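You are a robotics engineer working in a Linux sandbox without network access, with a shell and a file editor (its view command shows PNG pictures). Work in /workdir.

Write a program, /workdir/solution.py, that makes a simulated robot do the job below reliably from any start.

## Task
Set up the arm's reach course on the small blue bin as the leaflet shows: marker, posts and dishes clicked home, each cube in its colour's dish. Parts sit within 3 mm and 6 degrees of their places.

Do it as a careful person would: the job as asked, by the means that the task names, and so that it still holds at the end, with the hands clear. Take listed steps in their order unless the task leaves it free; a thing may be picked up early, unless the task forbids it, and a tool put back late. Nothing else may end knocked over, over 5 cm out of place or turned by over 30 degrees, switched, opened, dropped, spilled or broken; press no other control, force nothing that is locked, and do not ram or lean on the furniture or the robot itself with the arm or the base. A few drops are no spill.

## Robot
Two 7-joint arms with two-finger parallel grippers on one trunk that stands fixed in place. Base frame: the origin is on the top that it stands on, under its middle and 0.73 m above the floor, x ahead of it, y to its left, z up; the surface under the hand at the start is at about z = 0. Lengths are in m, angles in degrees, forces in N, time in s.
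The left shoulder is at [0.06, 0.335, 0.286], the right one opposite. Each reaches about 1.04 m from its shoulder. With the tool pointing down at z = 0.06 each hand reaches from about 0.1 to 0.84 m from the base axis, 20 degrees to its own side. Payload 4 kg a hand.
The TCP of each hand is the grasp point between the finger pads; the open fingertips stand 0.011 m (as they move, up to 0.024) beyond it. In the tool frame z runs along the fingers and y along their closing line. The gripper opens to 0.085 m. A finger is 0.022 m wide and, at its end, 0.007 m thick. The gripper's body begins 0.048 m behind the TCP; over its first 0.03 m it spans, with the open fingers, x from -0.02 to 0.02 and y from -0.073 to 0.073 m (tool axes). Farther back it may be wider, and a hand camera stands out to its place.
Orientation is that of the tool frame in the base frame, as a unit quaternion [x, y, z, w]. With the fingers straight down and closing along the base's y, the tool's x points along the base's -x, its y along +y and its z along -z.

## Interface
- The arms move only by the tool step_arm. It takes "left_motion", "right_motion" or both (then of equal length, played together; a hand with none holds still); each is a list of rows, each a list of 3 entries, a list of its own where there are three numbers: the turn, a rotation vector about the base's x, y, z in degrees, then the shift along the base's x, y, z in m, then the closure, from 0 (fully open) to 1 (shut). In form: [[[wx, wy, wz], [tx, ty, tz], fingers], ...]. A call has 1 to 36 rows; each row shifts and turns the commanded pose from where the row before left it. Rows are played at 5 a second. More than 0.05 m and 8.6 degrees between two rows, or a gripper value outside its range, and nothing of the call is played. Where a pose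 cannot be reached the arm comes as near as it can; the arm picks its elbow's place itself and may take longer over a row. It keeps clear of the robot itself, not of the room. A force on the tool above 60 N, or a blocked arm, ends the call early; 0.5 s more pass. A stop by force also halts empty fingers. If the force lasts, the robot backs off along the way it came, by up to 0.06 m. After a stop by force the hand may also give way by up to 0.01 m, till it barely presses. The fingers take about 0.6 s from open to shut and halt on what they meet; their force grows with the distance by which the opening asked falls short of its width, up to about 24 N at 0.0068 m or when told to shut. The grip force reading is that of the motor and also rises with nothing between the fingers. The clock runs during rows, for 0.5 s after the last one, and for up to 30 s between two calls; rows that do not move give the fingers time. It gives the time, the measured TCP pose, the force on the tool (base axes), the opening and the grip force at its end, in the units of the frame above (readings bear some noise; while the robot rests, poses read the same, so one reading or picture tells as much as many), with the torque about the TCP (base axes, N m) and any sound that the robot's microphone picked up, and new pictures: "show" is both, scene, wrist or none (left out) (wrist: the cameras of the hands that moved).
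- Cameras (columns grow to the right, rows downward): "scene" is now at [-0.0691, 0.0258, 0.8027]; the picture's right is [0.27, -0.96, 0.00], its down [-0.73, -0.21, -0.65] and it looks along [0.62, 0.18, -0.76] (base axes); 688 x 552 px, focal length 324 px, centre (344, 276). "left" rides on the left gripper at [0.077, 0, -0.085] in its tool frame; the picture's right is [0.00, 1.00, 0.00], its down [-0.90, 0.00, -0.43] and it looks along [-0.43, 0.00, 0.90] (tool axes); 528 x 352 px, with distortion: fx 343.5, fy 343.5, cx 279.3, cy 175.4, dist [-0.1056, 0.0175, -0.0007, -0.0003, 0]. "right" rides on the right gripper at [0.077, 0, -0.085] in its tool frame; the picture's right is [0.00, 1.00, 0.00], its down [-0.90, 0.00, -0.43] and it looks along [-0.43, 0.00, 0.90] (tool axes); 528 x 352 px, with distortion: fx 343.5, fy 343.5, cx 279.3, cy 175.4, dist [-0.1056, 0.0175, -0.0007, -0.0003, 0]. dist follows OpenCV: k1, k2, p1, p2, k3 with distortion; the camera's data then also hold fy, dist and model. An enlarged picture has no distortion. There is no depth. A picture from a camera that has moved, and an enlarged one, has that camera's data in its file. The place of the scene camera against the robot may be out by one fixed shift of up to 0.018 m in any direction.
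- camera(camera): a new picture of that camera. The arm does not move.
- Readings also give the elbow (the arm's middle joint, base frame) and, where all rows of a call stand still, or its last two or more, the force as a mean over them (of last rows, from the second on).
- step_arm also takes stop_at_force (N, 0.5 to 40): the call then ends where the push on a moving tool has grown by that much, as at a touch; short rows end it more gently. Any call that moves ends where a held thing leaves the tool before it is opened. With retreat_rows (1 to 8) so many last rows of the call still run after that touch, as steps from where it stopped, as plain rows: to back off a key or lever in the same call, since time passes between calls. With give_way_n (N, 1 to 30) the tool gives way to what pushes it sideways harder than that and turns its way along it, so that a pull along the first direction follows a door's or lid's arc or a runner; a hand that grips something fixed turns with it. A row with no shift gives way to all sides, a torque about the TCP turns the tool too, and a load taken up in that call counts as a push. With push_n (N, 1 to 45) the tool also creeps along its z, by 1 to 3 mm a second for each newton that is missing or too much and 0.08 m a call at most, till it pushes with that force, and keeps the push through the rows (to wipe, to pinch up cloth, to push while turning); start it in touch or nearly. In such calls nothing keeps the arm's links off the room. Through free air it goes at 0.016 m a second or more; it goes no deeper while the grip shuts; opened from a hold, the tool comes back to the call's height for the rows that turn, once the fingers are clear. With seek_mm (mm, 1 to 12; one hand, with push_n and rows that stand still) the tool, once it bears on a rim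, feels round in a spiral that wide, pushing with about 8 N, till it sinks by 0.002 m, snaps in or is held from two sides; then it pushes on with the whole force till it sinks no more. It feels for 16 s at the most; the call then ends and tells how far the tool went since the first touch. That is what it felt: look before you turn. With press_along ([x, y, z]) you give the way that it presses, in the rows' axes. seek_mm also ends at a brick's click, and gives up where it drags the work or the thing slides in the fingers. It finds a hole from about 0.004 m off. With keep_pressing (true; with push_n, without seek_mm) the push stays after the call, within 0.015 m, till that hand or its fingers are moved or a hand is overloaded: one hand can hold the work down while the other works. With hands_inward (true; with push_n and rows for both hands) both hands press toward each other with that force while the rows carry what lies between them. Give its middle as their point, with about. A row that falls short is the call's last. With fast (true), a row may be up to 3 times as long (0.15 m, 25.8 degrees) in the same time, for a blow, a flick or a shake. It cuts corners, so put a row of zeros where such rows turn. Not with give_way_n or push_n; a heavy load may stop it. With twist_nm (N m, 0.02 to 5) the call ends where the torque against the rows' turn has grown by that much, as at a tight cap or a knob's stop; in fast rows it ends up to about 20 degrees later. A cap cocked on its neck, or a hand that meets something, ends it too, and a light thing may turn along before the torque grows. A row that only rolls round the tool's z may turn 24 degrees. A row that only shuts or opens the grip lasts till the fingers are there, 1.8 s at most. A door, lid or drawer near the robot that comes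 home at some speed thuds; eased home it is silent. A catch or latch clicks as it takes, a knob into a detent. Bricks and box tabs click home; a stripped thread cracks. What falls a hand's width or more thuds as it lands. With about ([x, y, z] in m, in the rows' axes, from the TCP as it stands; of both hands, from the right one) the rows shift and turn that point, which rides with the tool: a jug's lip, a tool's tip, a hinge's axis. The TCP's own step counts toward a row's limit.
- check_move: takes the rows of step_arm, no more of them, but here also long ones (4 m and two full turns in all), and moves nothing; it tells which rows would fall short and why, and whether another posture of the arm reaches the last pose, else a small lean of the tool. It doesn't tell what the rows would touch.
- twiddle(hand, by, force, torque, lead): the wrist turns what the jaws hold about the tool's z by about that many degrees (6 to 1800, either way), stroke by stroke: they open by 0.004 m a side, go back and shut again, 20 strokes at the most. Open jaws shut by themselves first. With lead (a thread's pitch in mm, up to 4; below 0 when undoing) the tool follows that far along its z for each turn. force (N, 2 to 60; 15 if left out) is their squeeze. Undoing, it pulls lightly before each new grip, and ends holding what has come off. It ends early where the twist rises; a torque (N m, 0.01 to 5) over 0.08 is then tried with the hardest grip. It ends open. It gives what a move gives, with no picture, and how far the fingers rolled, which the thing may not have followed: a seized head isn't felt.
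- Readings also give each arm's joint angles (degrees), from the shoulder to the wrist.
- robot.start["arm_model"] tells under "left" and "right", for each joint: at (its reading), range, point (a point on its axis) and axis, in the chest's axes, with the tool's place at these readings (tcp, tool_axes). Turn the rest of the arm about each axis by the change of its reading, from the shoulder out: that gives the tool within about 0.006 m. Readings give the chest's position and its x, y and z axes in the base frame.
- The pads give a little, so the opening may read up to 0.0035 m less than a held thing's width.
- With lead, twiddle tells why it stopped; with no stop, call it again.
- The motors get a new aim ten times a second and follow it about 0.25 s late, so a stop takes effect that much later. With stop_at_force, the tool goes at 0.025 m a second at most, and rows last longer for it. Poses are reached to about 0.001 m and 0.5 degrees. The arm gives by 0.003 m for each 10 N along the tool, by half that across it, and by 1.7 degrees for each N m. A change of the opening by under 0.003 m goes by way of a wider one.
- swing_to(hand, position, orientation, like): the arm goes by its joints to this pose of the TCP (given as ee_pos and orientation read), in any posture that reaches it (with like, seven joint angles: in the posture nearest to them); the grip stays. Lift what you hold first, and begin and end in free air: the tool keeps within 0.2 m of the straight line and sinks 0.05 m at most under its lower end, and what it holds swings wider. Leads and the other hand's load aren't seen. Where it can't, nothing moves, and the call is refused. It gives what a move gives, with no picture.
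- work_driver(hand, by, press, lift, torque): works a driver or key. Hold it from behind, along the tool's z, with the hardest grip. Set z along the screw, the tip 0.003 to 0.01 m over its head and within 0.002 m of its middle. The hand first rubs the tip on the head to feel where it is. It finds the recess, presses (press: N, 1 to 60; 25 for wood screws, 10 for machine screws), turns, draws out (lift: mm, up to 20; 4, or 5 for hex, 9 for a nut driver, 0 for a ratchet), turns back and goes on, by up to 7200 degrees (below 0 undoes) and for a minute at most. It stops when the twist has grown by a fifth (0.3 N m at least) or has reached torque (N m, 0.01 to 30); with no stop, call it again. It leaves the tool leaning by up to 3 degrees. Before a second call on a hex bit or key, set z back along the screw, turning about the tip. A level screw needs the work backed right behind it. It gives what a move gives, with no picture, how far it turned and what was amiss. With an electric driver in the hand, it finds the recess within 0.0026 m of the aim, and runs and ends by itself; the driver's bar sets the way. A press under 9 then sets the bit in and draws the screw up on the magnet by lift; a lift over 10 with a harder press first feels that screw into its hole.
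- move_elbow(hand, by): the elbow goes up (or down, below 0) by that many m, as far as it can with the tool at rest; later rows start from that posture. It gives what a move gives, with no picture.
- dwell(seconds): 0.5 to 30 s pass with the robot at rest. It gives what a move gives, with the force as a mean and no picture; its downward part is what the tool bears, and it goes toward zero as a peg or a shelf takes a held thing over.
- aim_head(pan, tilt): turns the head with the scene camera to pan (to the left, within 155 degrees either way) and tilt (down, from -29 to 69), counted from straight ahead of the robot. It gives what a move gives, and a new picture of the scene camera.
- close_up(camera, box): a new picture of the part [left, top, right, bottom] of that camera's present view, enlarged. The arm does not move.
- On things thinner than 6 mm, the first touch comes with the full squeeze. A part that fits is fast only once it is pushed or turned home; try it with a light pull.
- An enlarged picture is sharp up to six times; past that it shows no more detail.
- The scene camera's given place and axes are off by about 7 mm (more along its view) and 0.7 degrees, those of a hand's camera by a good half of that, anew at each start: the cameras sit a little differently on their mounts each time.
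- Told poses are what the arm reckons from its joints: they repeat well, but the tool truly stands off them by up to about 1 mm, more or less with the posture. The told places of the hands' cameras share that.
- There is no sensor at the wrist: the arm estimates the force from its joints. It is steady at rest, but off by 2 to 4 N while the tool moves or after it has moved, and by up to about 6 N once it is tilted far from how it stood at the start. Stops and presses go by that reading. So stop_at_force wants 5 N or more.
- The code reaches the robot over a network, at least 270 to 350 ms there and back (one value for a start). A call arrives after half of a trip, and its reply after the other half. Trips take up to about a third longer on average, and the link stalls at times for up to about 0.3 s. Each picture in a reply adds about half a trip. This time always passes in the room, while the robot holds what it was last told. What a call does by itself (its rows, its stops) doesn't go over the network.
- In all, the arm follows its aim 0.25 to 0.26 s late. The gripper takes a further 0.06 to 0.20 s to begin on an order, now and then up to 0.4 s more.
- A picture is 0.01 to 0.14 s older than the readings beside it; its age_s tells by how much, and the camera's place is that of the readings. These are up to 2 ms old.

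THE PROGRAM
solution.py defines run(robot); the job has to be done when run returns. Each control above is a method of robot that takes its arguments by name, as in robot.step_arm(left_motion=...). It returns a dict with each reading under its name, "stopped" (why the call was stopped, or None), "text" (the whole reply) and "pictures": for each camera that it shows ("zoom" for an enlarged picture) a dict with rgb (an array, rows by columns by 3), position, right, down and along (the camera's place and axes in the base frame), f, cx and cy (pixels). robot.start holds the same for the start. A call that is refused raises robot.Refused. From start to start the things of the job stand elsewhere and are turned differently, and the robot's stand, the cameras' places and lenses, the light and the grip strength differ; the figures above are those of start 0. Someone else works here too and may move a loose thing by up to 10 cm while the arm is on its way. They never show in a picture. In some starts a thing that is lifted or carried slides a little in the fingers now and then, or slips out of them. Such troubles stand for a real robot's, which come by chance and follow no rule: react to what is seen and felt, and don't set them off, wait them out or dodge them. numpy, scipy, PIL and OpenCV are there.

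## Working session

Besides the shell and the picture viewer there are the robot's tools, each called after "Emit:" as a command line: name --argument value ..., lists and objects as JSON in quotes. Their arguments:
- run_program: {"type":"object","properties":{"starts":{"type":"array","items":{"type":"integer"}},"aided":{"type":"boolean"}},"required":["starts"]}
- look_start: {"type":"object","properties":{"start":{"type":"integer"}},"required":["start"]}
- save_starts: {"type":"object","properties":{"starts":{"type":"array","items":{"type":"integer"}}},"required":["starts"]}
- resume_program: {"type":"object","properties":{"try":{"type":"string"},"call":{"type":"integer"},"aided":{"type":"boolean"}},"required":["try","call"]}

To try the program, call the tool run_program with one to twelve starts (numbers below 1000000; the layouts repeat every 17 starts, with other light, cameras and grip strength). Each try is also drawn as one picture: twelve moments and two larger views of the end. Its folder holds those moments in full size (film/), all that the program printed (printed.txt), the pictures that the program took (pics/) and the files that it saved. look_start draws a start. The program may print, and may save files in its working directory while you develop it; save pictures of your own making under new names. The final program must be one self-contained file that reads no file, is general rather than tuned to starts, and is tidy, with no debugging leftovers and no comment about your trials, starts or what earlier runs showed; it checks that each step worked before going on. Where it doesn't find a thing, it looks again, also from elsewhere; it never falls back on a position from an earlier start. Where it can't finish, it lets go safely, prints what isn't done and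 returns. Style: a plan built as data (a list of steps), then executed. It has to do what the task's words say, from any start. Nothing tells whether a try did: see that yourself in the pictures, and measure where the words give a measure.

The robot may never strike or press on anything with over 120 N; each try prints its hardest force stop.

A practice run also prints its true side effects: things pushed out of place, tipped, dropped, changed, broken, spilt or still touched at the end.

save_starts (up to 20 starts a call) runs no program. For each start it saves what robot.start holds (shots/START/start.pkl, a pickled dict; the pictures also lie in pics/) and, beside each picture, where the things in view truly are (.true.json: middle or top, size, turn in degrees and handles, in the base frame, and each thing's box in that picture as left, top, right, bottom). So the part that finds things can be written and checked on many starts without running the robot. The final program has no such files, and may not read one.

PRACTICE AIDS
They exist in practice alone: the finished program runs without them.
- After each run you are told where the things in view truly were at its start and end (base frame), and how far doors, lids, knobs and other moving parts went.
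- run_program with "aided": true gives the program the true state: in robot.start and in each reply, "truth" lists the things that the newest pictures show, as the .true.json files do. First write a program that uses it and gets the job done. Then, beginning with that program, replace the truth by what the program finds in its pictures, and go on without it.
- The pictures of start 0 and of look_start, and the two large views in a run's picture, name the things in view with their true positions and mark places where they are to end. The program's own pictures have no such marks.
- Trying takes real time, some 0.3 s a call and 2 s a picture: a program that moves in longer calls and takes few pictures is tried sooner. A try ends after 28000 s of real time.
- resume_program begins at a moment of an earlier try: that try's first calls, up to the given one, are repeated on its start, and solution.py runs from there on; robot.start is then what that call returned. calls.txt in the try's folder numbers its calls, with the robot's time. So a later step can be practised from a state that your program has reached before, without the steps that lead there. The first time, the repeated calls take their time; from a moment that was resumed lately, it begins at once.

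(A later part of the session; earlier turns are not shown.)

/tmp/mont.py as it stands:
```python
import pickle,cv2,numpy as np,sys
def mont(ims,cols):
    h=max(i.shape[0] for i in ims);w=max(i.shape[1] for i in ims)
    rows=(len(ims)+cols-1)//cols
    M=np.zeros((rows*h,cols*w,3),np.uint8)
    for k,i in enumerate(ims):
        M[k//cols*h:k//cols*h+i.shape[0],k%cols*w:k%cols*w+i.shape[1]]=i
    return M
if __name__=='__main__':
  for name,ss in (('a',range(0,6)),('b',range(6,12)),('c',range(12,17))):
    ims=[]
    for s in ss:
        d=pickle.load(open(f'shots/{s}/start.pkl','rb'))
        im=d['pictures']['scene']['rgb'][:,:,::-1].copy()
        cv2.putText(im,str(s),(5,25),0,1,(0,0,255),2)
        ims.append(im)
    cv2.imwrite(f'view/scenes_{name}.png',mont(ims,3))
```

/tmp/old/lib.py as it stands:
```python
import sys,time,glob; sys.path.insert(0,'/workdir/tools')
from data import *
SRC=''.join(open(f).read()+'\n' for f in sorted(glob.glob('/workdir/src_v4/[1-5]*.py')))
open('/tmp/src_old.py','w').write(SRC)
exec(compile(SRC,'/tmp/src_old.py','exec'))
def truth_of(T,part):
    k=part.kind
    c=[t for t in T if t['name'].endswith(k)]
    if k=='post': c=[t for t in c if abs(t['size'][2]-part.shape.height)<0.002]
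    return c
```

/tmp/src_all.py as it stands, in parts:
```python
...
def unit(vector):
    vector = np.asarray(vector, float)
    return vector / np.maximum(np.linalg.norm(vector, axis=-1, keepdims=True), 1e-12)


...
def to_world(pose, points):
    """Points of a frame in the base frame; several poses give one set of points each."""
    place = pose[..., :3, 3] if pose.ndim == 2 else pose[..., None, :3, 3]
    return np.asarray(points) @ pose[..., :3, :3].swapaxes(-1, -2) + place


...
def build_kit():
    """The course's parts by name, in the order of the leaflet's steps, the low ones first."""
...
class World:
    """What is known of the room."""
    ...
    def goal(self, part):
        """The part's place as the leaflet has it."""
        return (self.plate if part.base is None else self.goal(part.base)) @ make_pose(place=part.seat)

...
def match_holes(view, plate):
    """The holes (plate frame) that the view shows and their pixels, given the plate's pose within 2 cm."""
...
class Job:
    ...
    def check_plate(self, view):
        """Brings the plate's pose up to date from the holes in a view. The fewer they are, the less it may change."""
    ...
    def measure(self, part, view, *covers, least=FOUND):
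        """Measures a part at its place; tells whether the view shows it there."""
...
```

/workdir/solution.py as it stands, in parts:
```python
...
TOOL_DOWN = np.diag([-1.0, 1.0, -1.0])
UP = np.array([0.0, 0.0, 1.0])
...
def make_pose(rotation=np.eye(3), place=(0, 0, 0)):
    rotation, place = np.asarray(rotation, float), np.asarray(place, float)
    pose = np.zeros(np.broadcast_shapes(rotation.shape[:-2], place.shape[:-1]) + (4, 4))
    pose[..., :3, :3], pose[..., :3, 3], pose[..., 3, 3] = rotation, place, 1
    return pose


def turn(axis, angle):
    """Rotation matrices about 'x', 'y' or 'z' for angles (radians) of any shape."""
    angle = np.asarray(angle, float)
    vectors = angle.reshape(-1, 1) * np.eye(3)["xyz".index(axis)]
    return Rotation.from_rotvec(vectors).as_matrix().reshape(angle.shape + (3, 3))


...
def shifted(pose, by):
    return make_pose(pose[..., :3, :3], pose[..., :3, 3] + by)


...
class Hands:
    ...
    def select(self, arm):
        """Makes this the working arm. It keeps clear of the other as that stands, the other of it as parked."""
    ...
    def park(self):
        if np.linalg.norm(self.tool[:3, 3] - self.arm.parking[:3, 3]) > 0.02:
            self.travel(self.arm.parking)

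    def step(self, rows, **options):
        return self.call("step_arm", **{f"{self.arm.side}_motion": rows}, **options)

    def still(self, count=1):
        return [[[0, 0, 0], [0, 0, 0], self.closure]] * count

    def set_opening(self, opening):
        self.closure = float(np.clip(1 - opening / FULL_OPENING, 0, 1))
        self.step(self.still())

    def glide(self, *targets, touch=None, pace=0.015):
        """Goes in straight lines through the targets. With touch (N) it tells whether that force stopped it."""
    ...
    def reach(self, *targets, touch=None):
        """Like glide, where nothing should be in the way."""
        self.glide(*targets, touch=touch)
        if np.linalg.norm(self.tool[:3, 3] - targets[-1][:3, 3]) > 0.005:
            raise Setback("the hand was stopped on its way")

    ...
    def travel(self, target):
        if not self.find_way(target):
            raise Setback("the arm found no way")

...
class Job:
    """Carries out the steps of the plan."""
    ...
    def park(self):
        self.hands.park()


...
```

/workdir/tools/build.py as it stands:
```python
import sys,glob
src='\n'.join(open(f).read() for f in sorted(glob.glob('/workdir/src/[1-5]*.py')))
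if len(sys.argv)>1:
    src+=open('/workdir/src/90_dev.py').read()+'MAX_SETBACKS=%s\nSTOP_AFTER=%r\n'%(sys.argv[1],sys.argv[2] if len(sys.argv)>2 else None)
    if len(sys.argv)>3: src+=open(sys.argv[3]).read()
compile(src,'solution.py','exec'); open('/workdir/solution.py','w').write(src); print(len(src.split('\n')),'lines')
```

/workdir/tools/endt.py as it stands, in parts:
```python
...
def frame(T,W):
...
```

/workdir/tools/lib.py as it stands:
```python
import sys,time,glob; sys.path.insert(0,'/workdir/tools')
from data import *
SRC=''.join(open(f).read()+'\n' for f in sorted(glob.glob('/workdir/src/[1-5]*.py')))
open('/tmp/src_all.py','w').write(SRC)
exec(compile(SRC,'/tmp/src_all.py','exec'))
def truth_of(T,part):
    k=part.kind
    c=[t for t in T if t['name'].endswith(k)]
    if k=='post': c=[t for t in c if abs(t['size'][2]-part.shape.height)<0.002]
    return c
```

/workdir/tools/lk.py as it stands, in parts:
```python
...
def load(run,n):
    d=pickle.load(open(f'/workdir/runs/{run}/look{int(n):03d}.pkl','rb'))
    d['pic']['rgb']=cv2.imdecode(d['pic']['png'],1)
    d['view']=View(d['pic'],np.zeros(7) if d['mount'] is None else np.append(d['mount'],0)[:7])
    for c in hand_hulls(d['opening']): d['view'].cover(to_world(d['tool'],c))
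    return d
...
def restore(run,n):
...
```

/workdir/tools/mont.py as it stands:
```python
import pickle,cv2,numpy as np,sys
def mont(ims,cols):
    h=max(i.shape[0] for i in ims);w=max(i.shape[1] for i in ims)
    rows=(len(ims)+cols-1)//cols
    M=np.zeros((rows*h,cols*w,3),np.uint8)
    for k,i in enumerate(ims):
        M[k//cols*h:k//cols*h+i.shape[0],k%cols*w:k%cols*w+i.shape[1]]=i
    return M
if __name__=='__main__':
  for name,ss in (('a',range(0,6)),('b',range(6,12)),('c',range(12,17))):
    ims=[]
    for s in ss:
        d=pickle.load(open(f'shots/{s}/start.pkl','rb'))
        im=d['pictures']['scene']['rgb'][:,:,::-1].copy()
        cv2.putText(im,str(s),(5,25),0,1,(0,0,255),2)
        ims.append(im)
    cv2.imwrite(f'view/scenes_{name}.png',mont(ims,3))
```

```bash
cd /workdir; for r in 013_start54 017_start50 017_start57 014_start71 011_start35; do echo "#### $r"; awk '/== put in the .* cube/{f=1} /== inspect/{f=0} f' runs/$r/log.txt | grep -E "==|pushed|noted|base|sits|plate|closed" | cut -c8-170 | head -44; done
```

```text
#### 013_start54
== put in the yellow cube #295 cpu31
   closed 0.0312 34.6 [2.4, 0.2, 1.8]
   noted [0.96] [0.4, 1.6, 0.0] true-est(part axes)[-1.1, -2.0, 0.5] tilt0.0/0
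   plate True 6 [-0.1, -1.4, 0.0] 0.17 z0.1330
   base yellow dish True [0.92] [0.6, 0.4] at[0.306, 0.026, 0.173] err[-1.5, 0.2, -0.0] tilt0.4/0
   plate True 7 [-0.5, -0.2, 0.0] 0.03 z0.1330
   pushed 6 - before [-0.1, 0.1] vs landing [0.5, -0.6, 0.5] 
   plate True 7 [0.3, 0.3, 0.0] -0.03 z0.1330
   sits yellow cube True [0.98] [1.8, 0.2] at[0.306, 0.025, 0.194] err[-1.8, -0.5, -0.0] tilt0.0/0 dyaw0
== put in the green cube #314 cpu32
   closed 0.0343 34.3 [3.6, -0.2, 3.7]
   closed 0.0312 34.7 [1.7, -0.7, 1.5]
   noted [0.85, 0.89] [0.3, 0.8, 0.0] true-est(part axes)[-1.9, -0.2, 1.4] tilt0.1/0
   plate True 7 [0.6, 0.8, 0.0] 0.06 z0.1330
   base green dish True [0.9, 0.9] [0.7, 0.5] at[0.26, 0.116, 0.187] err[-0.9, 0.2, -0.0] tilt0.5/1
   plate True 4 [0.8, -0.2, 0.0] 0.05 z0.1330
   pushed 6 - before [0.2, 0.3] vs landing [0.1, 0.1, -0.3] 
   plate True 9 [-0.8, 0.3, 0.0] -0.04 z0.1330
   sits green cube True [0.97] [1.7, 0.3] at[0.26, 0.118, 0.208] err[-0.3, -0.3, -0.0] tilt0.0/0 dyaw-0
== put in the orange cube #351 cpu161
   closed 0.0308 34.1 [0.9, 1.6, 5.0]
   noted [0.79, 0.79] [0.1, 1.3, -0.0] true-est(part axes)[-1.2, -1.5, 0.5] tilt0.0/0
   plate True 2 [-0.7, -0.4, 0.0] -0.14 z0.1330
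   base orange dish True [0.83, 0.82] [1.6, 0.6] at[0.215, 0.026, 0.201] err[-1.3, 0.2, -0.0] tilt0.6/1
   plate True 2 [0.4, 0.4, 0.0] -0.11 z0.1330
   pushed 6 - before [-0.2, -0.6] vs landing [-0.1, -0.5, 0.4] 
   pushed 6 SNAP before [0.0, 0.0] vs landing [0.3, -2.0, 0.0] 
   plate True 3 [-0.6, -0.4, 0.0] -0.05 z0.1330
   sits orange cube True [0.85, 0.89] [1.0, 0.6] at[0.215, 0.024, 0.222] err[1.0, 1.1, -0.0] tilt0.0/0 dyaw1
== put in the pink cube #373 cpu162
   closed 0.0332 34.6 [2.8, 0.8, 6.5]
   closed 0.0312 35.0 [0.9, 0.8, 1.0]
   noted [0.83, 0.82] [0.1, 0.6, 0.0] true-est(part axes)[-0.1, -0.3, 1.9] tilt0.1/0
   plate True 6 [1.0, 1.0, 0.0] 0.20 z0.1330
   base pink dish True [1.0] [0.7, 0.5] at[0.168, 0.069, 0.215] err[-0.8, 0.0, -0.0] tilt0.5/0
   plate True 6 [-0.0, -0.8, 0.0] 0.03 z0.1330
   pushed 6 - before [-0.5, -0.4] vs landing [-0.2, -0.8, -0.8] 
   pushed 6 SNAP before [0.0, 0.0] vs landing [0.4, 0.6, -0.1] 
   plate True 6 [0.2, 0.7, 0.0] 0.00 z0.1330
   sits pink cube True [0.97] [0.6, 0.7] at[0.168, 0.069, 0.236] err[-0.8, -0.5, -0.0] tilt0.0/0 dyaw1
#### 017_start50
== put in the yellow cube #402 cpu59
   closed 0.045 20.2 [0.7, 0.2, 3.5]
   closed 0.0313 20.1 [0.2, 0.1, 0.4]
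   noted [0.97] [0.0, 0.2, 0.0] true-est(part axes)[-0.6, -1.1, 0.5] tilt0.0/0
   plate True 5 [-0.6, -0.1, 0.0] 0.04 z0.1330
   base yellow dish True [0.91] [0.7, 0.5] at[0.523, 0.235, 0.173] err[0.3, -0.2, -0.0] tilt0.5/1
   plate True 4 [-0.6, 0.2, 0.0] -0.02 z0.1330
   pushed 6 - before [-0.4, -0.4] vs landing [-0.1, -0.7, -0.2] 
   plate True 6 [0.5, -0.2, 0.0] 0.13 z0.1330
   sits yellow cube True [1.0] [0.7, 1.2] at[0.523, 0.234, 0.194] err[-0.8, 0.0, -0.5] tilt0.0/0 dyaw1
== put in the green cube #435 cpu65
   closed 0.0307 19.8 [1.3, 0.9, 0.6]
   noted [0.61, 0.6] [-0.4, 0.1, -0.0] true-est(part axes)[0.0, -1.2, 0.5] tilt0.0/0
   closed 0.0313 19.9 [-0.3, 1.1, 0.8]
   noted [0.62, 0.64] [-0.6, -0.0, -0.0] true-est(part axes)[-0.3, -1.6, 0.5] tilt0.0/0
   plate True 5 [0.9, -0.4, 0.0] -0.08 z0.1330
   base green dish True [0.91] [1.3, 0.5] at[0.551, 0.331, 0.187] err[-0.1, -1.0, -0.0] tilt0.5/1
   plate True 4 [-0.8, 0.1, 0.0] 0.01 z0.1330
   pushed 6 - before [-0.2, 0.1] vs landing [-0.2, -0.1, -0.7] 
   pushed 6 SNAP before [0.0, 0.0] vs landing [2.4, -0.0, -0.3] 
   plate True 6 [0.9, -0.0, 0.0] -0.09 z0.1330
   sits green cube True [0.83, 0.88] [0.7, 0.9] at[0.553, 0.331, 0.208] err[-1.0, -0.1, -0.5] tilt0.0/0 dyaw1
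== put in the orange cube #471 cpu67
   closed 0.0313 19.9 [1.1, -1.1, 1.7]
   noted [0.88, 0.88] [0.1, 0.0, -0.0] true-est(part axes)[-0.7, -1.3, 0.5] tilt0.0/0
   plate True 6 [-0.1, 0.3, 0.0] 0.12 z0.1330
   base orange dish True [0.9] [0.8, 0.1] at[0.456, 0.298, 0.201] err[0.2, -0.9, -0.0] tilt0.1/1
   plate True 5 [-1.1, -0.2, 0.0] -0.00 z0.1330
   pushed 6 - before [0.7, -0.3] vs landing [0.7, 0.6, -1.0] 
   pushed 6 SNAP before [0.0, 0.0] vs landing [0.8, -0.5, -0.0] 
   plate True 7 [1.0, 0.2, 0.0] 0.02 z0.1330
   sits orange cube True [0.99] [0.9, 0.5] at[0.457, 0.297, 0.222] err[0.3, -1.0, -0.5] tilt0.0/0 dyaw0
== put in the pink cube #491 cpu67
   closed 0.0307 20.3 [0.0, 0.0, 0.7]
   noted [0.94] [0.3, 0.0, 0.0] true-est(part axes)[0.1, -0.6, 0.5] tilt0.0/0
   plate True 6 [0.5, 0.1, 0.0] -0.07 z0.1330
   base pink dish True [1.0] [1.3, 0.2] at[0.454, 0.363, 0.215] err[-0.3, -1.2, -0.0] tilt0.2/0
   plate True 6 [-0.7, -0.0, 0.0] -0.04 z0.1330
   pushed 6 - before [-0.1, -0.1] vs landing [0.6, -0.1, -0.4] 
   plate True 6 [0.5, 0.1, 0.0] 0.04 z0.1330
   sits pink cube True [0.97] [1.2, 0.2] at[0.454, 0.363, 0.236] err[-1.3, -0.1, -0.5] tilt0.0/0 dyaw0
#### 017_start57
== put in the yellow cube #347 cpu84
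   closed 0.0307 32.0 [0.3, 1.2, 0.9]
   noted [0.92] [0.3, -0.0, -0.0] true-est(part axes)[-1.3, 0.2, 0.5] tilt0.0/0
   plate True 5 [0.4, 0.0, 0.0] -0.03 z0.1330
   base yellow dish True [0.94] [0.3, 0.5] at[0.59, 0.164, 0.173] err[-0.4, 1.1, -0.0] tilt0.5/0
   plate True 4 [-0.2, 0.3, 0.0] 0.02 z0.1330
   pushed 6 - before [0.5, -0.8] vs landing [0.4, -1.0, -0.0] 
   plate True 5 [-0.1, -0.5, 0.0] 0.01 z0.1330
   sits yellow cube True [0.86, 0.83] [1.0, 0.3] at[0.59, 0.163, 0.194] err[0.1, 0.8, 0.5] tilt0.0/0 dyaw-1
== put in the green cube #366 cpu87
   closed 0.0314 32.2 [-0.3, 0.3, 0.6]
   noted [0.95] [-0.2, -0.0, 0.0] true-est(part axes)[-1.3, -0.1, 0.5] tilt0.0/0
   closed 0.0314 31.4 [0.9, 1.1, 0.2]
   noted [0.93] [-0.5, -0.1, -0.0] true-est(part axes)[-0.8, 0.8, 0.5] tilt0.0/0
   plate True 7 [-0.1, 0.1, 0.0] -0.00 z0.1330
   base green dish True [0.94] [0.4, 0.4] at[0.62, 0.26, 0.187] err[-0.9, 1.1, -0.0] tilt0.4/1
   plate True 6 [-0.1, 0.0, 0.0] 0.02 z0.1330
   pushed 6 - before [0.2, 0.3] vs landing [0.7, -0.3, -0.2] 
   plate True 8 [0.2, -0.0, 0.0] -0.01 z0.1330
   sits green cube True [1.0] [1.5, 0.6] at[0.621, 0.261, 0.208] err[-1.3, 0.5, 0.5] tilt0.0/0 dyaw-1
== put in the orange cube #399 cpu94
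   closed 0.0314 32.0 [-1.0, 0.8, 0.6]
   noted [0.98] [0.3, -0.1, 0.0] true-est(part axes)[0.2, 1.0, 0.5] tilt0.0/0
   plate True 9 [-0.2, -0.6, 0.0] 0.00 z0.1330
   base orange dish True [0.97] [0.5, 0.4] at[0.524, 0.229, 0.201] err[-1.8, 0.7, -0.0] tilt0.4/0
   plate True 9 [0.2, 0.3, 0.0] 0.02 z0.1330
   pushed 6 - before [0.1, 0.3] vs landing [0.1, 0.5, -0.1] 
   pushed 6 SNAP before [0.0, 0.0] vs landing [-0.4, -0.8, -0.0] 
   plate True 9 [-0.2, 0.1, 0.0] 0.00 z0.1330
   sits orange cube True [0.97] [0.9, 0.4] at[0.523, 0.228, 0.222] err[-0.6, 1.3, -0.5] tilt0.0/0 dyaw-1
== put in the pink cube #420 cpu96
== put in the pink cube #420 cpu96
== put in the pink cube #428 cpu110
== put in the pink cube #436 cpu123
== take the hand away #436 cpu123
#### 014_start71
== put in the yellow cube #227 cpu22
   closed 0.031 36.8 [0.2, -0.3, 1.2]
   noted [0.96] [0.4, 0.1, -0.0] true-est(part axes)[-1.0, -0.4, 0.5] tilt0.0/0
   plate True 6 [0.2, -0.1, 0.0] 0.06 z0.1330
   base yellow dish True [0.96] [0.8, 0.6] at[0.305, 0.031, 0.173] err[-0.2, -0.8, -0.0] tilt0.6/0
   plate True 4 [-0.1, 0.2, 0.0] -0.03 z0.1330
   pushed 6 - before [-0.3, 0.2] vs landing [-0.2, -0.3, 6.7] 
   plate True 6 [0.4, -0.3, 0.0] -0.02 z0.1330
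   sits yellow cube True [1.0] [0.3, 0.6] at[0.305, 0.031, 0.194] err[-0.5, -1.0, -0.0] tilt0.0/1 dyaw-0
== put in the green cube #246 cpu23
calibrated right [1.0, 1.0, -3.6] [-0.02 -0.03 -0.18] sag 0.2 plate [0.2586 0.0785 0.133 ] 89.63
   closed 0.0313 36.8 [0.2, -0.1, 1.9]
   closed 0.031 36.4 [0.6, -0.1, 0.8]
   noted [0.89, 0.83] [-0.3, -0.1, -0.0] true-est(part axes)[1.2, 0.1, 0.5] tilt0.0/0
   plate True 5 [-0.0, -0.0, 0.0] 0.06 z0.1330
   base green dish True [0.97] [1.0, 0.9] at[0.259, 0.123, 0.187] err[0.3, 1.5, -0.0] tilt0.9/1
   plate True 6 [0.1, 0.0, 0.0] 0.01 z0.1330
   pushed 6 - before [0.3, 0.2] vs landing [0.6, -0.2, 2.1] 
   pushed 6 SNAP before [0.0, 0.0] vs landing [-0.8, 0.9, 0.3] 
   plate True 6 [0.3, 0.1, 0.0] -0.04 z0.1330
   sits green cube True [0.82, 0.94] [1.8, 0.5] at[0.258, 0.125, 0.208] err[-0.3, 1.5, -1.0] tilt0.0/0 dyaw-1
   plate True 8 [-0.4, 0.0, 0.0] -0.04 z0.1330
   sits green cube True [1.0] [2.2, 1.1] at[0.257, 0.124, 0.208] err[-1.1, 1.4, -1.0] tilt0.0/0 dyaw1
   closed 0.0313 36.5 [0.3, 0.3, 0.0]
   noted [0.92] [1.1, 0.1, -0.0] true-est(part axes)[0.0, 0.5, 1.0] tilt0.0/1
   pushed 6 SNAP before [0.0, 0.0] vs landing [-0.3, 1.5, -0.1] 
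   plate True 6 [-0.0, -0.1, 0.0] -0.01 z0.1330
   sits green cube True [0.97] [1.7, 0.1] at[0.259, 0.125, 0.208] err[-1.0, 1.2, -1.0] tilt0.0/1 dyaw-0
== put in the orange cube #316 cpu33
   closed 0.031 36.8 [-0.1, -0.1, 1.4]
   noted [0.96] [0.7, -0.1, -0.0] true-est(part axes)[1.8, 0.5, 0.5] tilt0.0/0
   plate True 7 [-0.1, -0.1, 0.0] 0.00 z0.1330
   base orange dish True [0.98] [0.8, 0.4] at[0.213, 0.033, 0.201] err[-0.2, 1.2, -0.0] tilt0.4/1
   plate True 7 [-0.1, 0.2, 0.0] 0.02 z0.1330
   pushed 6 - before [-0.2, -0.3] vs landing [-0.1, 0.5, 0.3] 
   plate True 7 [0.0, -0.2, 0.0] -0.00 z0.1330
   sits orange cube True [0.94] [0.8, 0.6] at[0.211, 0.034, 0.222] err[0.3, 0.6, -1.0] tilt0.0/0 dyaw0
== put in the pink cube #335 cpu33
   closed 0.032 36.2 [0.5, -0.3, 2.7]
   closed 0.0313 36.8 [0.6, -1.1, 0.6]
   noted [0.91] [0.5, 0.1, -0.0] true-est(part axes)[1.3, 0.6, 0.5] tilt0.0/0
   plate True 4 [0.4, 0.4, 0.0] 0.00 z0.1330
   base pink dish True [0.85, 0.91] [1.0, 1.4] at[0.167, 0.078, 0.215] err[0.1, 1.3, -0.0] tilt1.4/0
   plate True 3 [-0.3, -0.4, 0.0] -0.02 z0.1330
#### 011_start35
== put in the yellow cube #336 cpu35
   closed 0.0312 21.2 [0.3, 1.6, 1.9]
   noted [0.93] [-0.1, 0.1, -0.0] true-est(part axes)[-1.2, -0.3, 0.5] tilt0.0/0
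   plate True 8 [-0.6, 0.4, 0.0] -0.00 z0.1330
   base yellow dish True [0.87, 0.87] [0.9, 0.0] at[0.59, 0.158, 0.173] err[-0.6, 0.6, 0.0] tilt0.0/2
   plate True 7 [0.1, -0.5, 0.0] 0.02 z0.1331
   pushed 6 - before [0.6, 0.2] vs landing [0.4, -0.7, 0.2] 
   pushed 6 SNAP before [0.0, 0.0] vs landing [-1.3, -0.7, -0.3] 
   plate True 8 [-0.1, 0.3, -0.0] 0.02 z0.1330
   sits yellow cube True [0.97] [0.6, 0.6] at[0.589, 0.157, 0.194] err[-0.9, 0.1, 0.0] tilt0.0/0 dyaw1
== put in the green cube #357 cpu35
   closed 0.0308 20.6 [0.3, 1.7, 0.6]
   noted [0.96] [0.1, 0.3, -0.0] true-est(part axes)[-0.4, -0.3, 0.5] tilt0.0/0
   plate True 7 [0.1, -0.7, -0.0] 0.03 z0.1330
   base green dish True [0.82, 0.92] [0.6, 3.2] at[0.619, 0.252, 0.187] err[-1.4, -0.9, 0.0] tilt3.2/1
   plate True 4 [0.3, -0.2, 0.0] 0.02 z0.1330
   pushed 6 - before [-0.1, -0.5] vs landing [0.6, -0.6, 0.6] 
   pushed 6 SNAP before [0.0, 0.0] vs landing [-0.9, 1.0, -0.2] 
   plate True 8 [-0.2, 0.2, -0.0] -0.03 z0.1330
   sits green cube True [1.0] [1.3, 0.1] at[0.618, 0.254, 0.208] err[-0.2, -0.1, -1.0] tilt0.0/1 dyaw0
== put in the orange cube #378 cpu36
   closed 0.0312 20.9 [-1.1, 0.8, 0.5]
   noted [0.98] [0.1, -0.5, -0.0] true-est(part axes)[-0.9, 0.5, 0.5] tilt0.0/0
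   plate True 5 [-0.1, 0.6, -0.0] 0.01 z0.1330
   base orange dish True [0.87, 0.91] [0.2, 0.7] at[0.523, 0.22, 0.201] err[-0.9, 0.3, -0.0] tilt0.7/1
   plate True 5 [0.3, -0.4, 0.0] 0.01 z0.1330
   pushed 6 - before [0.2, 0.7] vs landing [0.2, 0.1, 0.3] 
   plate True 5 [-0.2, 0.3, -0.0] -0.00 z0.1330
   sits orange cube True [1.0] [0.1, 0.2] at[0.523, 0.22, 0.222] err[-1.7, 0.1, -1.0] tilt0.0/0 dyaw0
== put in the pink cube #396 cpu37
   closed 0.0308 20.6 [0.0, 1.4, 0.4]
   noted [0.56, 0.58] [0.4, -0.7, -0.0] true-est(part axes)[1.1, 0.2, 0.5] tilt0.0/0
   plate True 7 [0.3, 0.1, 0.0] -0.06 z0.1330
   base pink dish True [0.89, 0.91] [0.7, 0.7] at[0.522, 0.285, 0.215] err[-1.3, 0.3, -0.0] tilt0.7/1
   plate True 5 [-0.0, -0.3, 0.0] 0.01 z0.1330
   pushed 6 - before [-0.6, 0.1] vs landing [0.0, -0.4, 0.4] 
   plate True 7 [0.1, 0.4, -0.0] 0.01 z0.1330
   sits pink cube True [0.86, 0.97] [0.6, 1.4] at[0.521, 0.284, 0.236] err[-0.7, 0.2, -1.0] tilt0.0/0 dyaw2
```

```bash
cd /workdir; cat > tools/t_top.py <<'EOF'
"""accuracy of (cube - goal) as measured in each later view, against the truth"""
import sys,re; sys.path.insert(0,'/workdir/tools')
from lk import *
from endt import frame
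out=[]
for d in sys.argv[2:]:
    fs=sorted(glob.glob(f'/workdir/runs/{d}/look*.pkl'))
    for f in fs:
        n=int(f[-7:-4]); raw=pickle.load(open(f,'rb'))
        if not raw['truth'] or raw['held'] or not any('cube' in q for q in raw.get('seated',())): continue
        J,l=restore(d,n); W=J.world; v=l['view']
        if not J.check_plate(v): continue
        nh=len(match_holes(v,W.plate)[0])
        Wt=World(build_kit()); Wt.plate=frame(l['truth'],Wt)
        if Wt.plate is None: continue
        for p in W.parts.values():
            if p.kind!='cube' or not p.seated: continue
            if not J.measure(p,v,least=0.7): continue
            g=to_world(Wt.goal(Wt.parts[p.name]),p.shape.middle)
            t=min([t for t in l['truth'] if t['name'].endswith('cube')],key=lambda t:np.linalg.norm(g-t['centre']))
            true=(t['centre']-g)[:2]; seen=(p.middle-to_world(W.goal(p),p.shape.middle))[:2]
            if np.hypot(*true)>0.005: continue
            sight=v.eye-p.middle; ang=np.degrees(np.arctan2(np.hypot(*sight[:2]),sight[2])); u=unit(sight[:2]); ax=np.array([u,[-u[1],u[0]]])
            out.append((d,n,p.name,ang,np.linalg.norm(sight),nh,p.score,1000*ax@(seen-true),1000*true,1000*seen))
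    pickle.dump(out,open(sys.argv[1],'wb'))
EOF
R=$(ls runs | grep -E '^0(11|13|14|15|17)'); A=$(echo "$R" | awk 'NR%2'); B=$(echo "$R" | awk 'NR%2==0'); export OMP_NUM_THREADS=1; timeout 570 python3 tools/t_top.py /tmp/ua.pkl $A & timeout 570 python3 tools/t_top.py /tmp/ub.pkl $B; wait
cat > /tmp/t6.py <<'EOF'
import pickle,numpy as np
D=pickle.load(open('/tmp/ua.pkl','rb'))+pickle.load(open('/tmp/ub.pkl','rb'))
print(len(D))
for dlo,dhi in ((0,.17),(.17,.24),(.24,.6)):
  for lo,hi in ((0,10),(10,20),(20,30),(30,45),(45,90)):
    E=np.array([d[7] for d in D if lo<=d[3]<hi and dlo<=d[4]<dhi and d[5]>=4])
    if len(E): print('dist %.2f-%.2f angle %d-%d n=%d'%(dlo,dhi,lo,hi,len(E)),'mean (toward eye, across)',E.mean(0).round(2),'rms',np.sqrt((E**2).mean(0)).round(2),'max',np.linalg.norm(E,axis=1).max().round(1))
EOF
python3 /tmp/t6.py
```

```text
340
dist 0.00-0.17 angle 10-20 n=1 mean (toward eye, across) [0.67 0.11] rms [0.67 0.11] max 0.7
dist 0.00-0.17 angle 20-30 n=2 mean (toward eye, across) [-0.04 -0.14] rms [0.62 0.14] max 0.7
dist 0.00-0.17 angle 30-45 n=1 mean (toward eye, across) [0.97 0.22] rms [0.97 0.22] max 1.0
dist 0.17-0.24 angle 0-10 n=25 mean (toward eye, across) [ 0.32 -0.04] rms [0.58 0.4 ] max 1.3
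dist 0.17-0.24 angle 10-20 n=59 mean (toward eye, across) [-0.06 -0.06] rms [0.7  0.58] max 1.9
dist 0.17-0.24 angle 20-30 n=37 mean (toward eye, across) [0.26 0.03] rms [0.67 0.46] max 1.9
dist 0.17-0.24 angle 30-45 n=7 mean (toward eye, across) [0.17 0.07] rms [0.48 0.42] max 0.9
dist 0.17-0.24 angle 45-90 n=1 mean (toward eye, across) [-1.1   0.85] rms [1.1  0.85] max 1.4
dist 0.24-0.60 angle 0-10 n=8 mean (toward eye, across) [-0.53 -0.32] rms [0.77 0.48] max 1.2
dist 0.24-0.60 angle 10-20 n=69 mean (toward eye, across) [ 0.09 -0.06] rms [0.64 0.55] max 2.4
dist 0.24-0.60 angle 20-30 n=70 mean (toward eye, across) [ 0.35 -0.08] rms [0.98 0.53] max 4.5
dist 0.24-0.60 angle 30-45 n=35 mean (toward eye, across) [0.53 0.1 ] rms [0.99 0.56] max 3.2
dist 0.24-0.60 angle 45-90 n=22 mean (toward eye, across) [ 0.06 -0.13] rms [1.63 0.63] max 5.7
```

```bash
cd /workdir; python3 tools/build.py; cat >> solution.py <<'EOF'

def run(robot):
    job = Job(robot); h = job.hands
    h.select(h.arms[1]); h.park(); h.select(h.arms[0]); job.world.stay_high = False
    rng = np.random.default_rng(1)
    for trial in range(6):
        base = make_pose(turn("z", rng.uniform(0.3, 1.2)) @ TOOL_DOWN @ turn("y", rng.uniform(-0.2, 0.4)), (0.55 + rng.uniform(-.05, .05), 0.22 + rng.uniform(-.05, .05), 0.25))
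        if trial == 0: h.travel(shifted(base, 0.1 * UP))
        else: h.glide(shifted(base, 0.1 * UP))
        e = lambda t: np.round(1000 * (h.tool - t)[:3, 3], 1).tolist()
        out = []
        h.reach(shifted(base, 0.016 * UP), touch=8); out.append(("reach", e(shifted(base, 0.016 * UP))))
        h.glide(shifted(base, 0.010 * UP), touch=12); out.append(("over", e(shifted(base, 0.010 * UP))))
        h.glide(base, touch=6, pace=0.001); out.append(("down", e(base)))
        for k in range(3):
            h.glide(base, touch=8, pace=0.002); out.append(("fix", e(base)))
        t = shifted(base, np.append(rng.normal(0, 0.001, 2), 0))
        for k in range(3):
            h.glide(t, touch=8, pace=0.002); out.append(("new", e(t)))
        h.step(h.still(2)); out.append(("still", e(t)))
        h.set_opening(0.04 + 0.02 * (trial % 2)); out.append(("open", e(t)))
        print(*("%s %s" % o for o in out))
EOF
```

```text
2136 lines
```

Emit:
run_program --starts '[0,50]' --aided true

```text
start 0: the program ran to its end; ended at 146 s after 76 calls; force stops 0; side effects: none; picture: runs/021_start0/film.png
truly, at the start (base frame, m): target cube middle [0.882, 0.341, 0.016], turned 38.0 degrees; target cube middle [0.541, 0.49, 0.016], turned 64.0 degrees; target cube middle [0.921, 0.282, 0.016], turned -104.0 degrees; target cube middle [0.49, 0.429, 0.016], turned 125.0 degrees; start marker middle [0.436, 0.002, 0.015], turned -75.0 degrees; target post middle [0.599, 0.035, 0.025], turned -118.0 degrees; target dish middle [0.696, 0.479, 0.012], turned -50.0 degrees; target post middle [0.453, 0.102, 0.038], turned 40.0 degrees; target dish middle [0.825, 0.267, 0.012], turned 123.0 degrees; target post middle [0.342, 0.236, 0.045], turned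 40.0 degrees; target dish middle [0.603, 0.435, 0.012], turned -131.0 degrees; target post middle [0.416, 0.147, 0.052], turned 40.0 degrees; target dish middle [0.769, 0.373, 0.012], turned 23.0 degrees; course leaflet middle [0.309, 0.498, 0.133], turned 34.0 degrees; post holder middle [0.416, 0.147, 0.009], turned 40.0 degrees; peg plate middle [0.592, 0.228, 0.125], turned 45.0 degrees
truly, at the end (base frame, m): target cube middle [0.882, 0.341, 0.016], turned 38.0 degrees; target cube middle [0.541, 0.49, 0.016], turned 64.0 degrees; target cube middle [0.921, 0.282, 0.016], turned -104.0 degrees; target cube middle [0.49, 0.429, 0.016], turned 125.0 degrees; start marker middle [0.436, 0.002, 0.015], turned -75.0 degrees; target post middle [0.599, 0.035, 0.025], turned -118.0 degrees; target dish middle [0.696, 0.479, 0.012], turned -50.0 degrees; target post middle [0.453, 0.102, 0.038], turned 40.0 degrees; target dish middle [0.825, 0.267, 0.012], turned 123.0 degrees; target post middle [0.342, 0.236, 0.045], turned 40.0 degrees; target dish middle [0.603, 0.435, 0.012], turned -131.0 degrees; target post middle [0.416, 0.147, 0.052], turned 40.0 degrees; target dish middle [0.769, 0.373, 0.012], turned 23.0 degrees; peg plate middle [0.592, 0.228, 0.125], turned 45.0 degrees; small bin lid middle [0.59, 0.23, 0.119], turned 45.0 degrees; small bin middle [0.59, 0.23, 0.063], turned 45.0 degrees
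reach [0.6, -0.2, -0.9] over [0.3, -0.2, 0.2] down [0.3, -0.1, 0.3] fix [-0.0, 0.1, -0.2] fix [-0.0, 0.3, 0.3] fix [-0.2, 0.1, 0.1] new [-0.4, -0.0, -0.2] new [-0.2, -0.2, 0.0] new [0.8, 0.4, 0.0] still [0.7, 0.3, 0.0] open [0.7, 0.3, 0.0]
reach [-0.3, -0.2, -0.5] over [-0.2, -0.1, 0.4] down [0.1, 0.3, 0.8] fix [0.2, 0.1, -0.2] fix [0.1, 0.2, -0.2] fix [0.0, -0.5, 0.9] new [-0.5, -0.1, -0.8] new [0.5, -0.0, 0.4] new [0.0, -0.0, -0.3] still [0.1, 0.2, -0.3] open [0.1, 0.2, -0.3]
reach [-0.0, 0.7, -0.5] over [0.4, -0.4, 0.5] down [0.2, -0.3, -0.9] fix [0.3, -0.4, 0.4] fix [-0.3, 0.7, -0.7] fix [0.3, -0.4, 0.6] new [0.1, -0.1, 0.4] new [0.3, -0.1, -0.9] new [-1.1, 0.6, 0.4] still [-1.1, 0.6, 0.3] open [-1.1, 0.6, 0.3]
reach [0.7, -0.4, -0.3] over [0.3, 0.6, 0.1] down [0.1, -0.6, 0.3] fix [-0.0, -0.4, -0.1] fix [0.2, -0.1, 0.2] fix [-0.1, 0.6, -0.7] new [-0.5, -0.3, 0.4] new [0.5, 0.2, 0.5] new [0.3, -0.2, -0.8] still [0.2, -0.3, -0.7] open [0.2, -0.3, -0.7]
reach [-0.0, -0.2, -0.3] over [-0.4, 0.5, -0.6] down [-0.5, -0.6, 1.0] fix [0.4, -0.3, -0.4] fix [-0.0, 0.4, 0.3] fix [-0.1, 0.5, 0.1] new [-0.2, -1.0, 0.5] new [-0.2, -0.2, -1.0] new [-0.2, 0.2, 0.4] still [-0.4, 0.3, 0.1] open [0.7, 0.3, 0.0]
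reach [0.5, -0.2, 0.1] over [-0.1, -0.3, -0.1] down [0.0, -0.1, -0.3] fix [0.4, -0.0, -0.2] fix [-0.2, -0.5, 1.0] fix [-0.6, 0.9, -0.9] new [0.4, -0.3, 0.2] new [0.2, 0.2, 0.0] new [0.4, 0.0, 0.1] still [0.4, 0.1, 0.0] open [0.3, 0.1, 0.0]

start 50: the program ran to its end; ended at 140 s after 76 calls; force stops 0; side effects: none; picture: runs/021_start50/film.png
truly, at the start (base frame, m): target cube middle [0.662, 0.506, 0.016], turned 48.0 degrees; target cube middle [0.822, 0.415, 0.016], turned -5.0 degrees; target cube middle [0.709, 0.46, 0.016], turned -124.0 degrees; start marker middle [0.749, 0.22, 0.015], turned -16.0 degrees; target post middle [0.255, 0.287, 0.025], turned 160.0 degrees; target dish middle [0.61, 0.447, 0.012], turned 35.0 degrees; target post middle [0.486, 0.097, 0.038], turned 39.0 degrees; target dish middle [0.754, 0.367, 0.012], turned -54.0 degrees; target post middle [0.376, 0.232, 0.045], turned 39.0 degrees; target dish middle [0.543, 0.557, 0.012], turned 31.0 degrees; target post middle [0.45, 0.142, 0.052], turned 39.0 degrees; target dish middle [0.67, 0.589, 0.012], turned -29.0 degrees; post holder middle [0.45, 0.142, 0.009], turned 39.0 degrees; peg plate middle [0.522, 0.298, 0.125], turned 45.0 degrees; course leaflet middle [0.204, 0.591, 0.133], turned 46.0 degrees; small bin lid middle [0.52, 0.3, 0.119], turned 45.0 degrees
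truly, at the end (base frame, m): target cube middle [0.662, 0.506, 0.016], turned 48.0 degrees; target cube middle [0.822, 0.415, 0.016], turned -5.0 degrees; target cube middle [0.709, 0.46, 0.016], turned -124.0 degrees; target post middle [0.255, 0.287, 0.025], turned 160.0 degrees; target dish middle [0.61, 0.447, 0.012], turned 35.0 degrees; target post middle [0.486, 0.097, 0.038], turned 39.0 degrees; target dish middle [0.754, 0.367, 0.012], turned -54.0 degrees; target post middle [0.376, 0.232, 0.045], turned 39.0 degrees; target dish middle [0.543, 0.557, 0.012], turned 31.0 degrees; target post middle [0.45, 0.142, 0.052], turned 39.0 degrees; target dish middle [0.67, 0.589, 0.012], turned -29.0 degrees; peg plate middle [0.522, 0.298, 0.125], turned 45.0 degrees; small bin lid middle [0.52, 0.3, 0.119], turned 45.0 degrees; small bin middle [0.52, 0.3, 0.063], turned 45.0 degrees; post holder middle [0.45, 0.142, 0.009], turned 39.0 degrees
reach [0.1, -0.2, -0.2] over [-0.4, 0.2, -0.1] down [-0.3, -0.1, 0.0] fix [0.5, 0.4, 0.3] fix [-0.5, 0.1, 0.2] fix [-0.4, -0.1, 0.1] new [0.8, -0.3, -0.2] new [0.1, -0.1, 0.1] new [-0.1, 0.3, 0.1] still [-0.1, 0.3, 0.0] open [0.1, 0.2, -0.4]
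reach [0.1, 0.2, 1.0] over [0.3, -0.1, -0.3] down [0.2, 0.3, 0.2] fix [-0.6, -0.3, -0.6] fix [0.5, 0.4, 0.8] fix [-0.7, -0.1, -0.7] new [0.4, -0.0, 0.2] new [0.4, -0.4, -0.1] new [-0.3, 0.7, -0.3] still [-0.2, 0.6, -0.1] open [-0.2, 0.6, -0.2]
reach [-0.3, -0.8, -0.4] over [0.4, -0.0, 0.7] down [0.5, -0.1, -0.6] fix [0.5, -0.1, -0.4] fix [-0.8, 0.1, 0.5] fix [-0.0, 0.1, -0.4] new [-0.1, 0.4, -0.1] new [0.6, -0.5, 0.8] new [0.2, 0.4, -0.3] still [0.1, 0.3, -0.3] open [0.1, 0.3, -0.3]
reach [-0.4, 0.4, -1.2] over [0.2, -0.1, 1.0] down [0.4, -0.4, 0.2] fix [-0.2, 0.2, -0.3] fix [-0.2, 0.2, 0.0] fix [0.3, -0.3, 0.4] new [0.3, -0.2, -0.2] new [-0.2, 0.7, -0.4] new [0.1, -0.4, 0.6] still [0.3, -0.3, 0.6] open [0.3, -0.3, 0.5]
reach [0.2, -0.4, -0.9] over [0.1, 0.0, 0.2] down [-0.0, -0.1, 0.6] fix [0.1, -0.1, -0.3] fix [-0.6, 0.4, -0.7] fix [0.6, 0.2, 0.5] new [-0.3, -0.5, 0.9] new [0.6, 0.1, -0.2] new [-0.4, 0.2, 0.1] still [-0.4, 0.2, -0.4] open [-0.4, 0.2, -0.4]
reach [0.3, -0.3, 0.4] over [-0.2, 0.5, -0.3] down [0.4, 0.2, -0.5] fix [-0.4, -0.6, 1.0] fix [0.2, 0.4, -0.4] fix [-0.1, 0.4, -0.5] new [-0.7, -0.5, 0.5] new [1.3, 0.3, -0.3] new [-0.5, 0.2, -0.1] still [-0.4, 0.2, -0.3] open [-0.4, 0.2, -0.4]
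```

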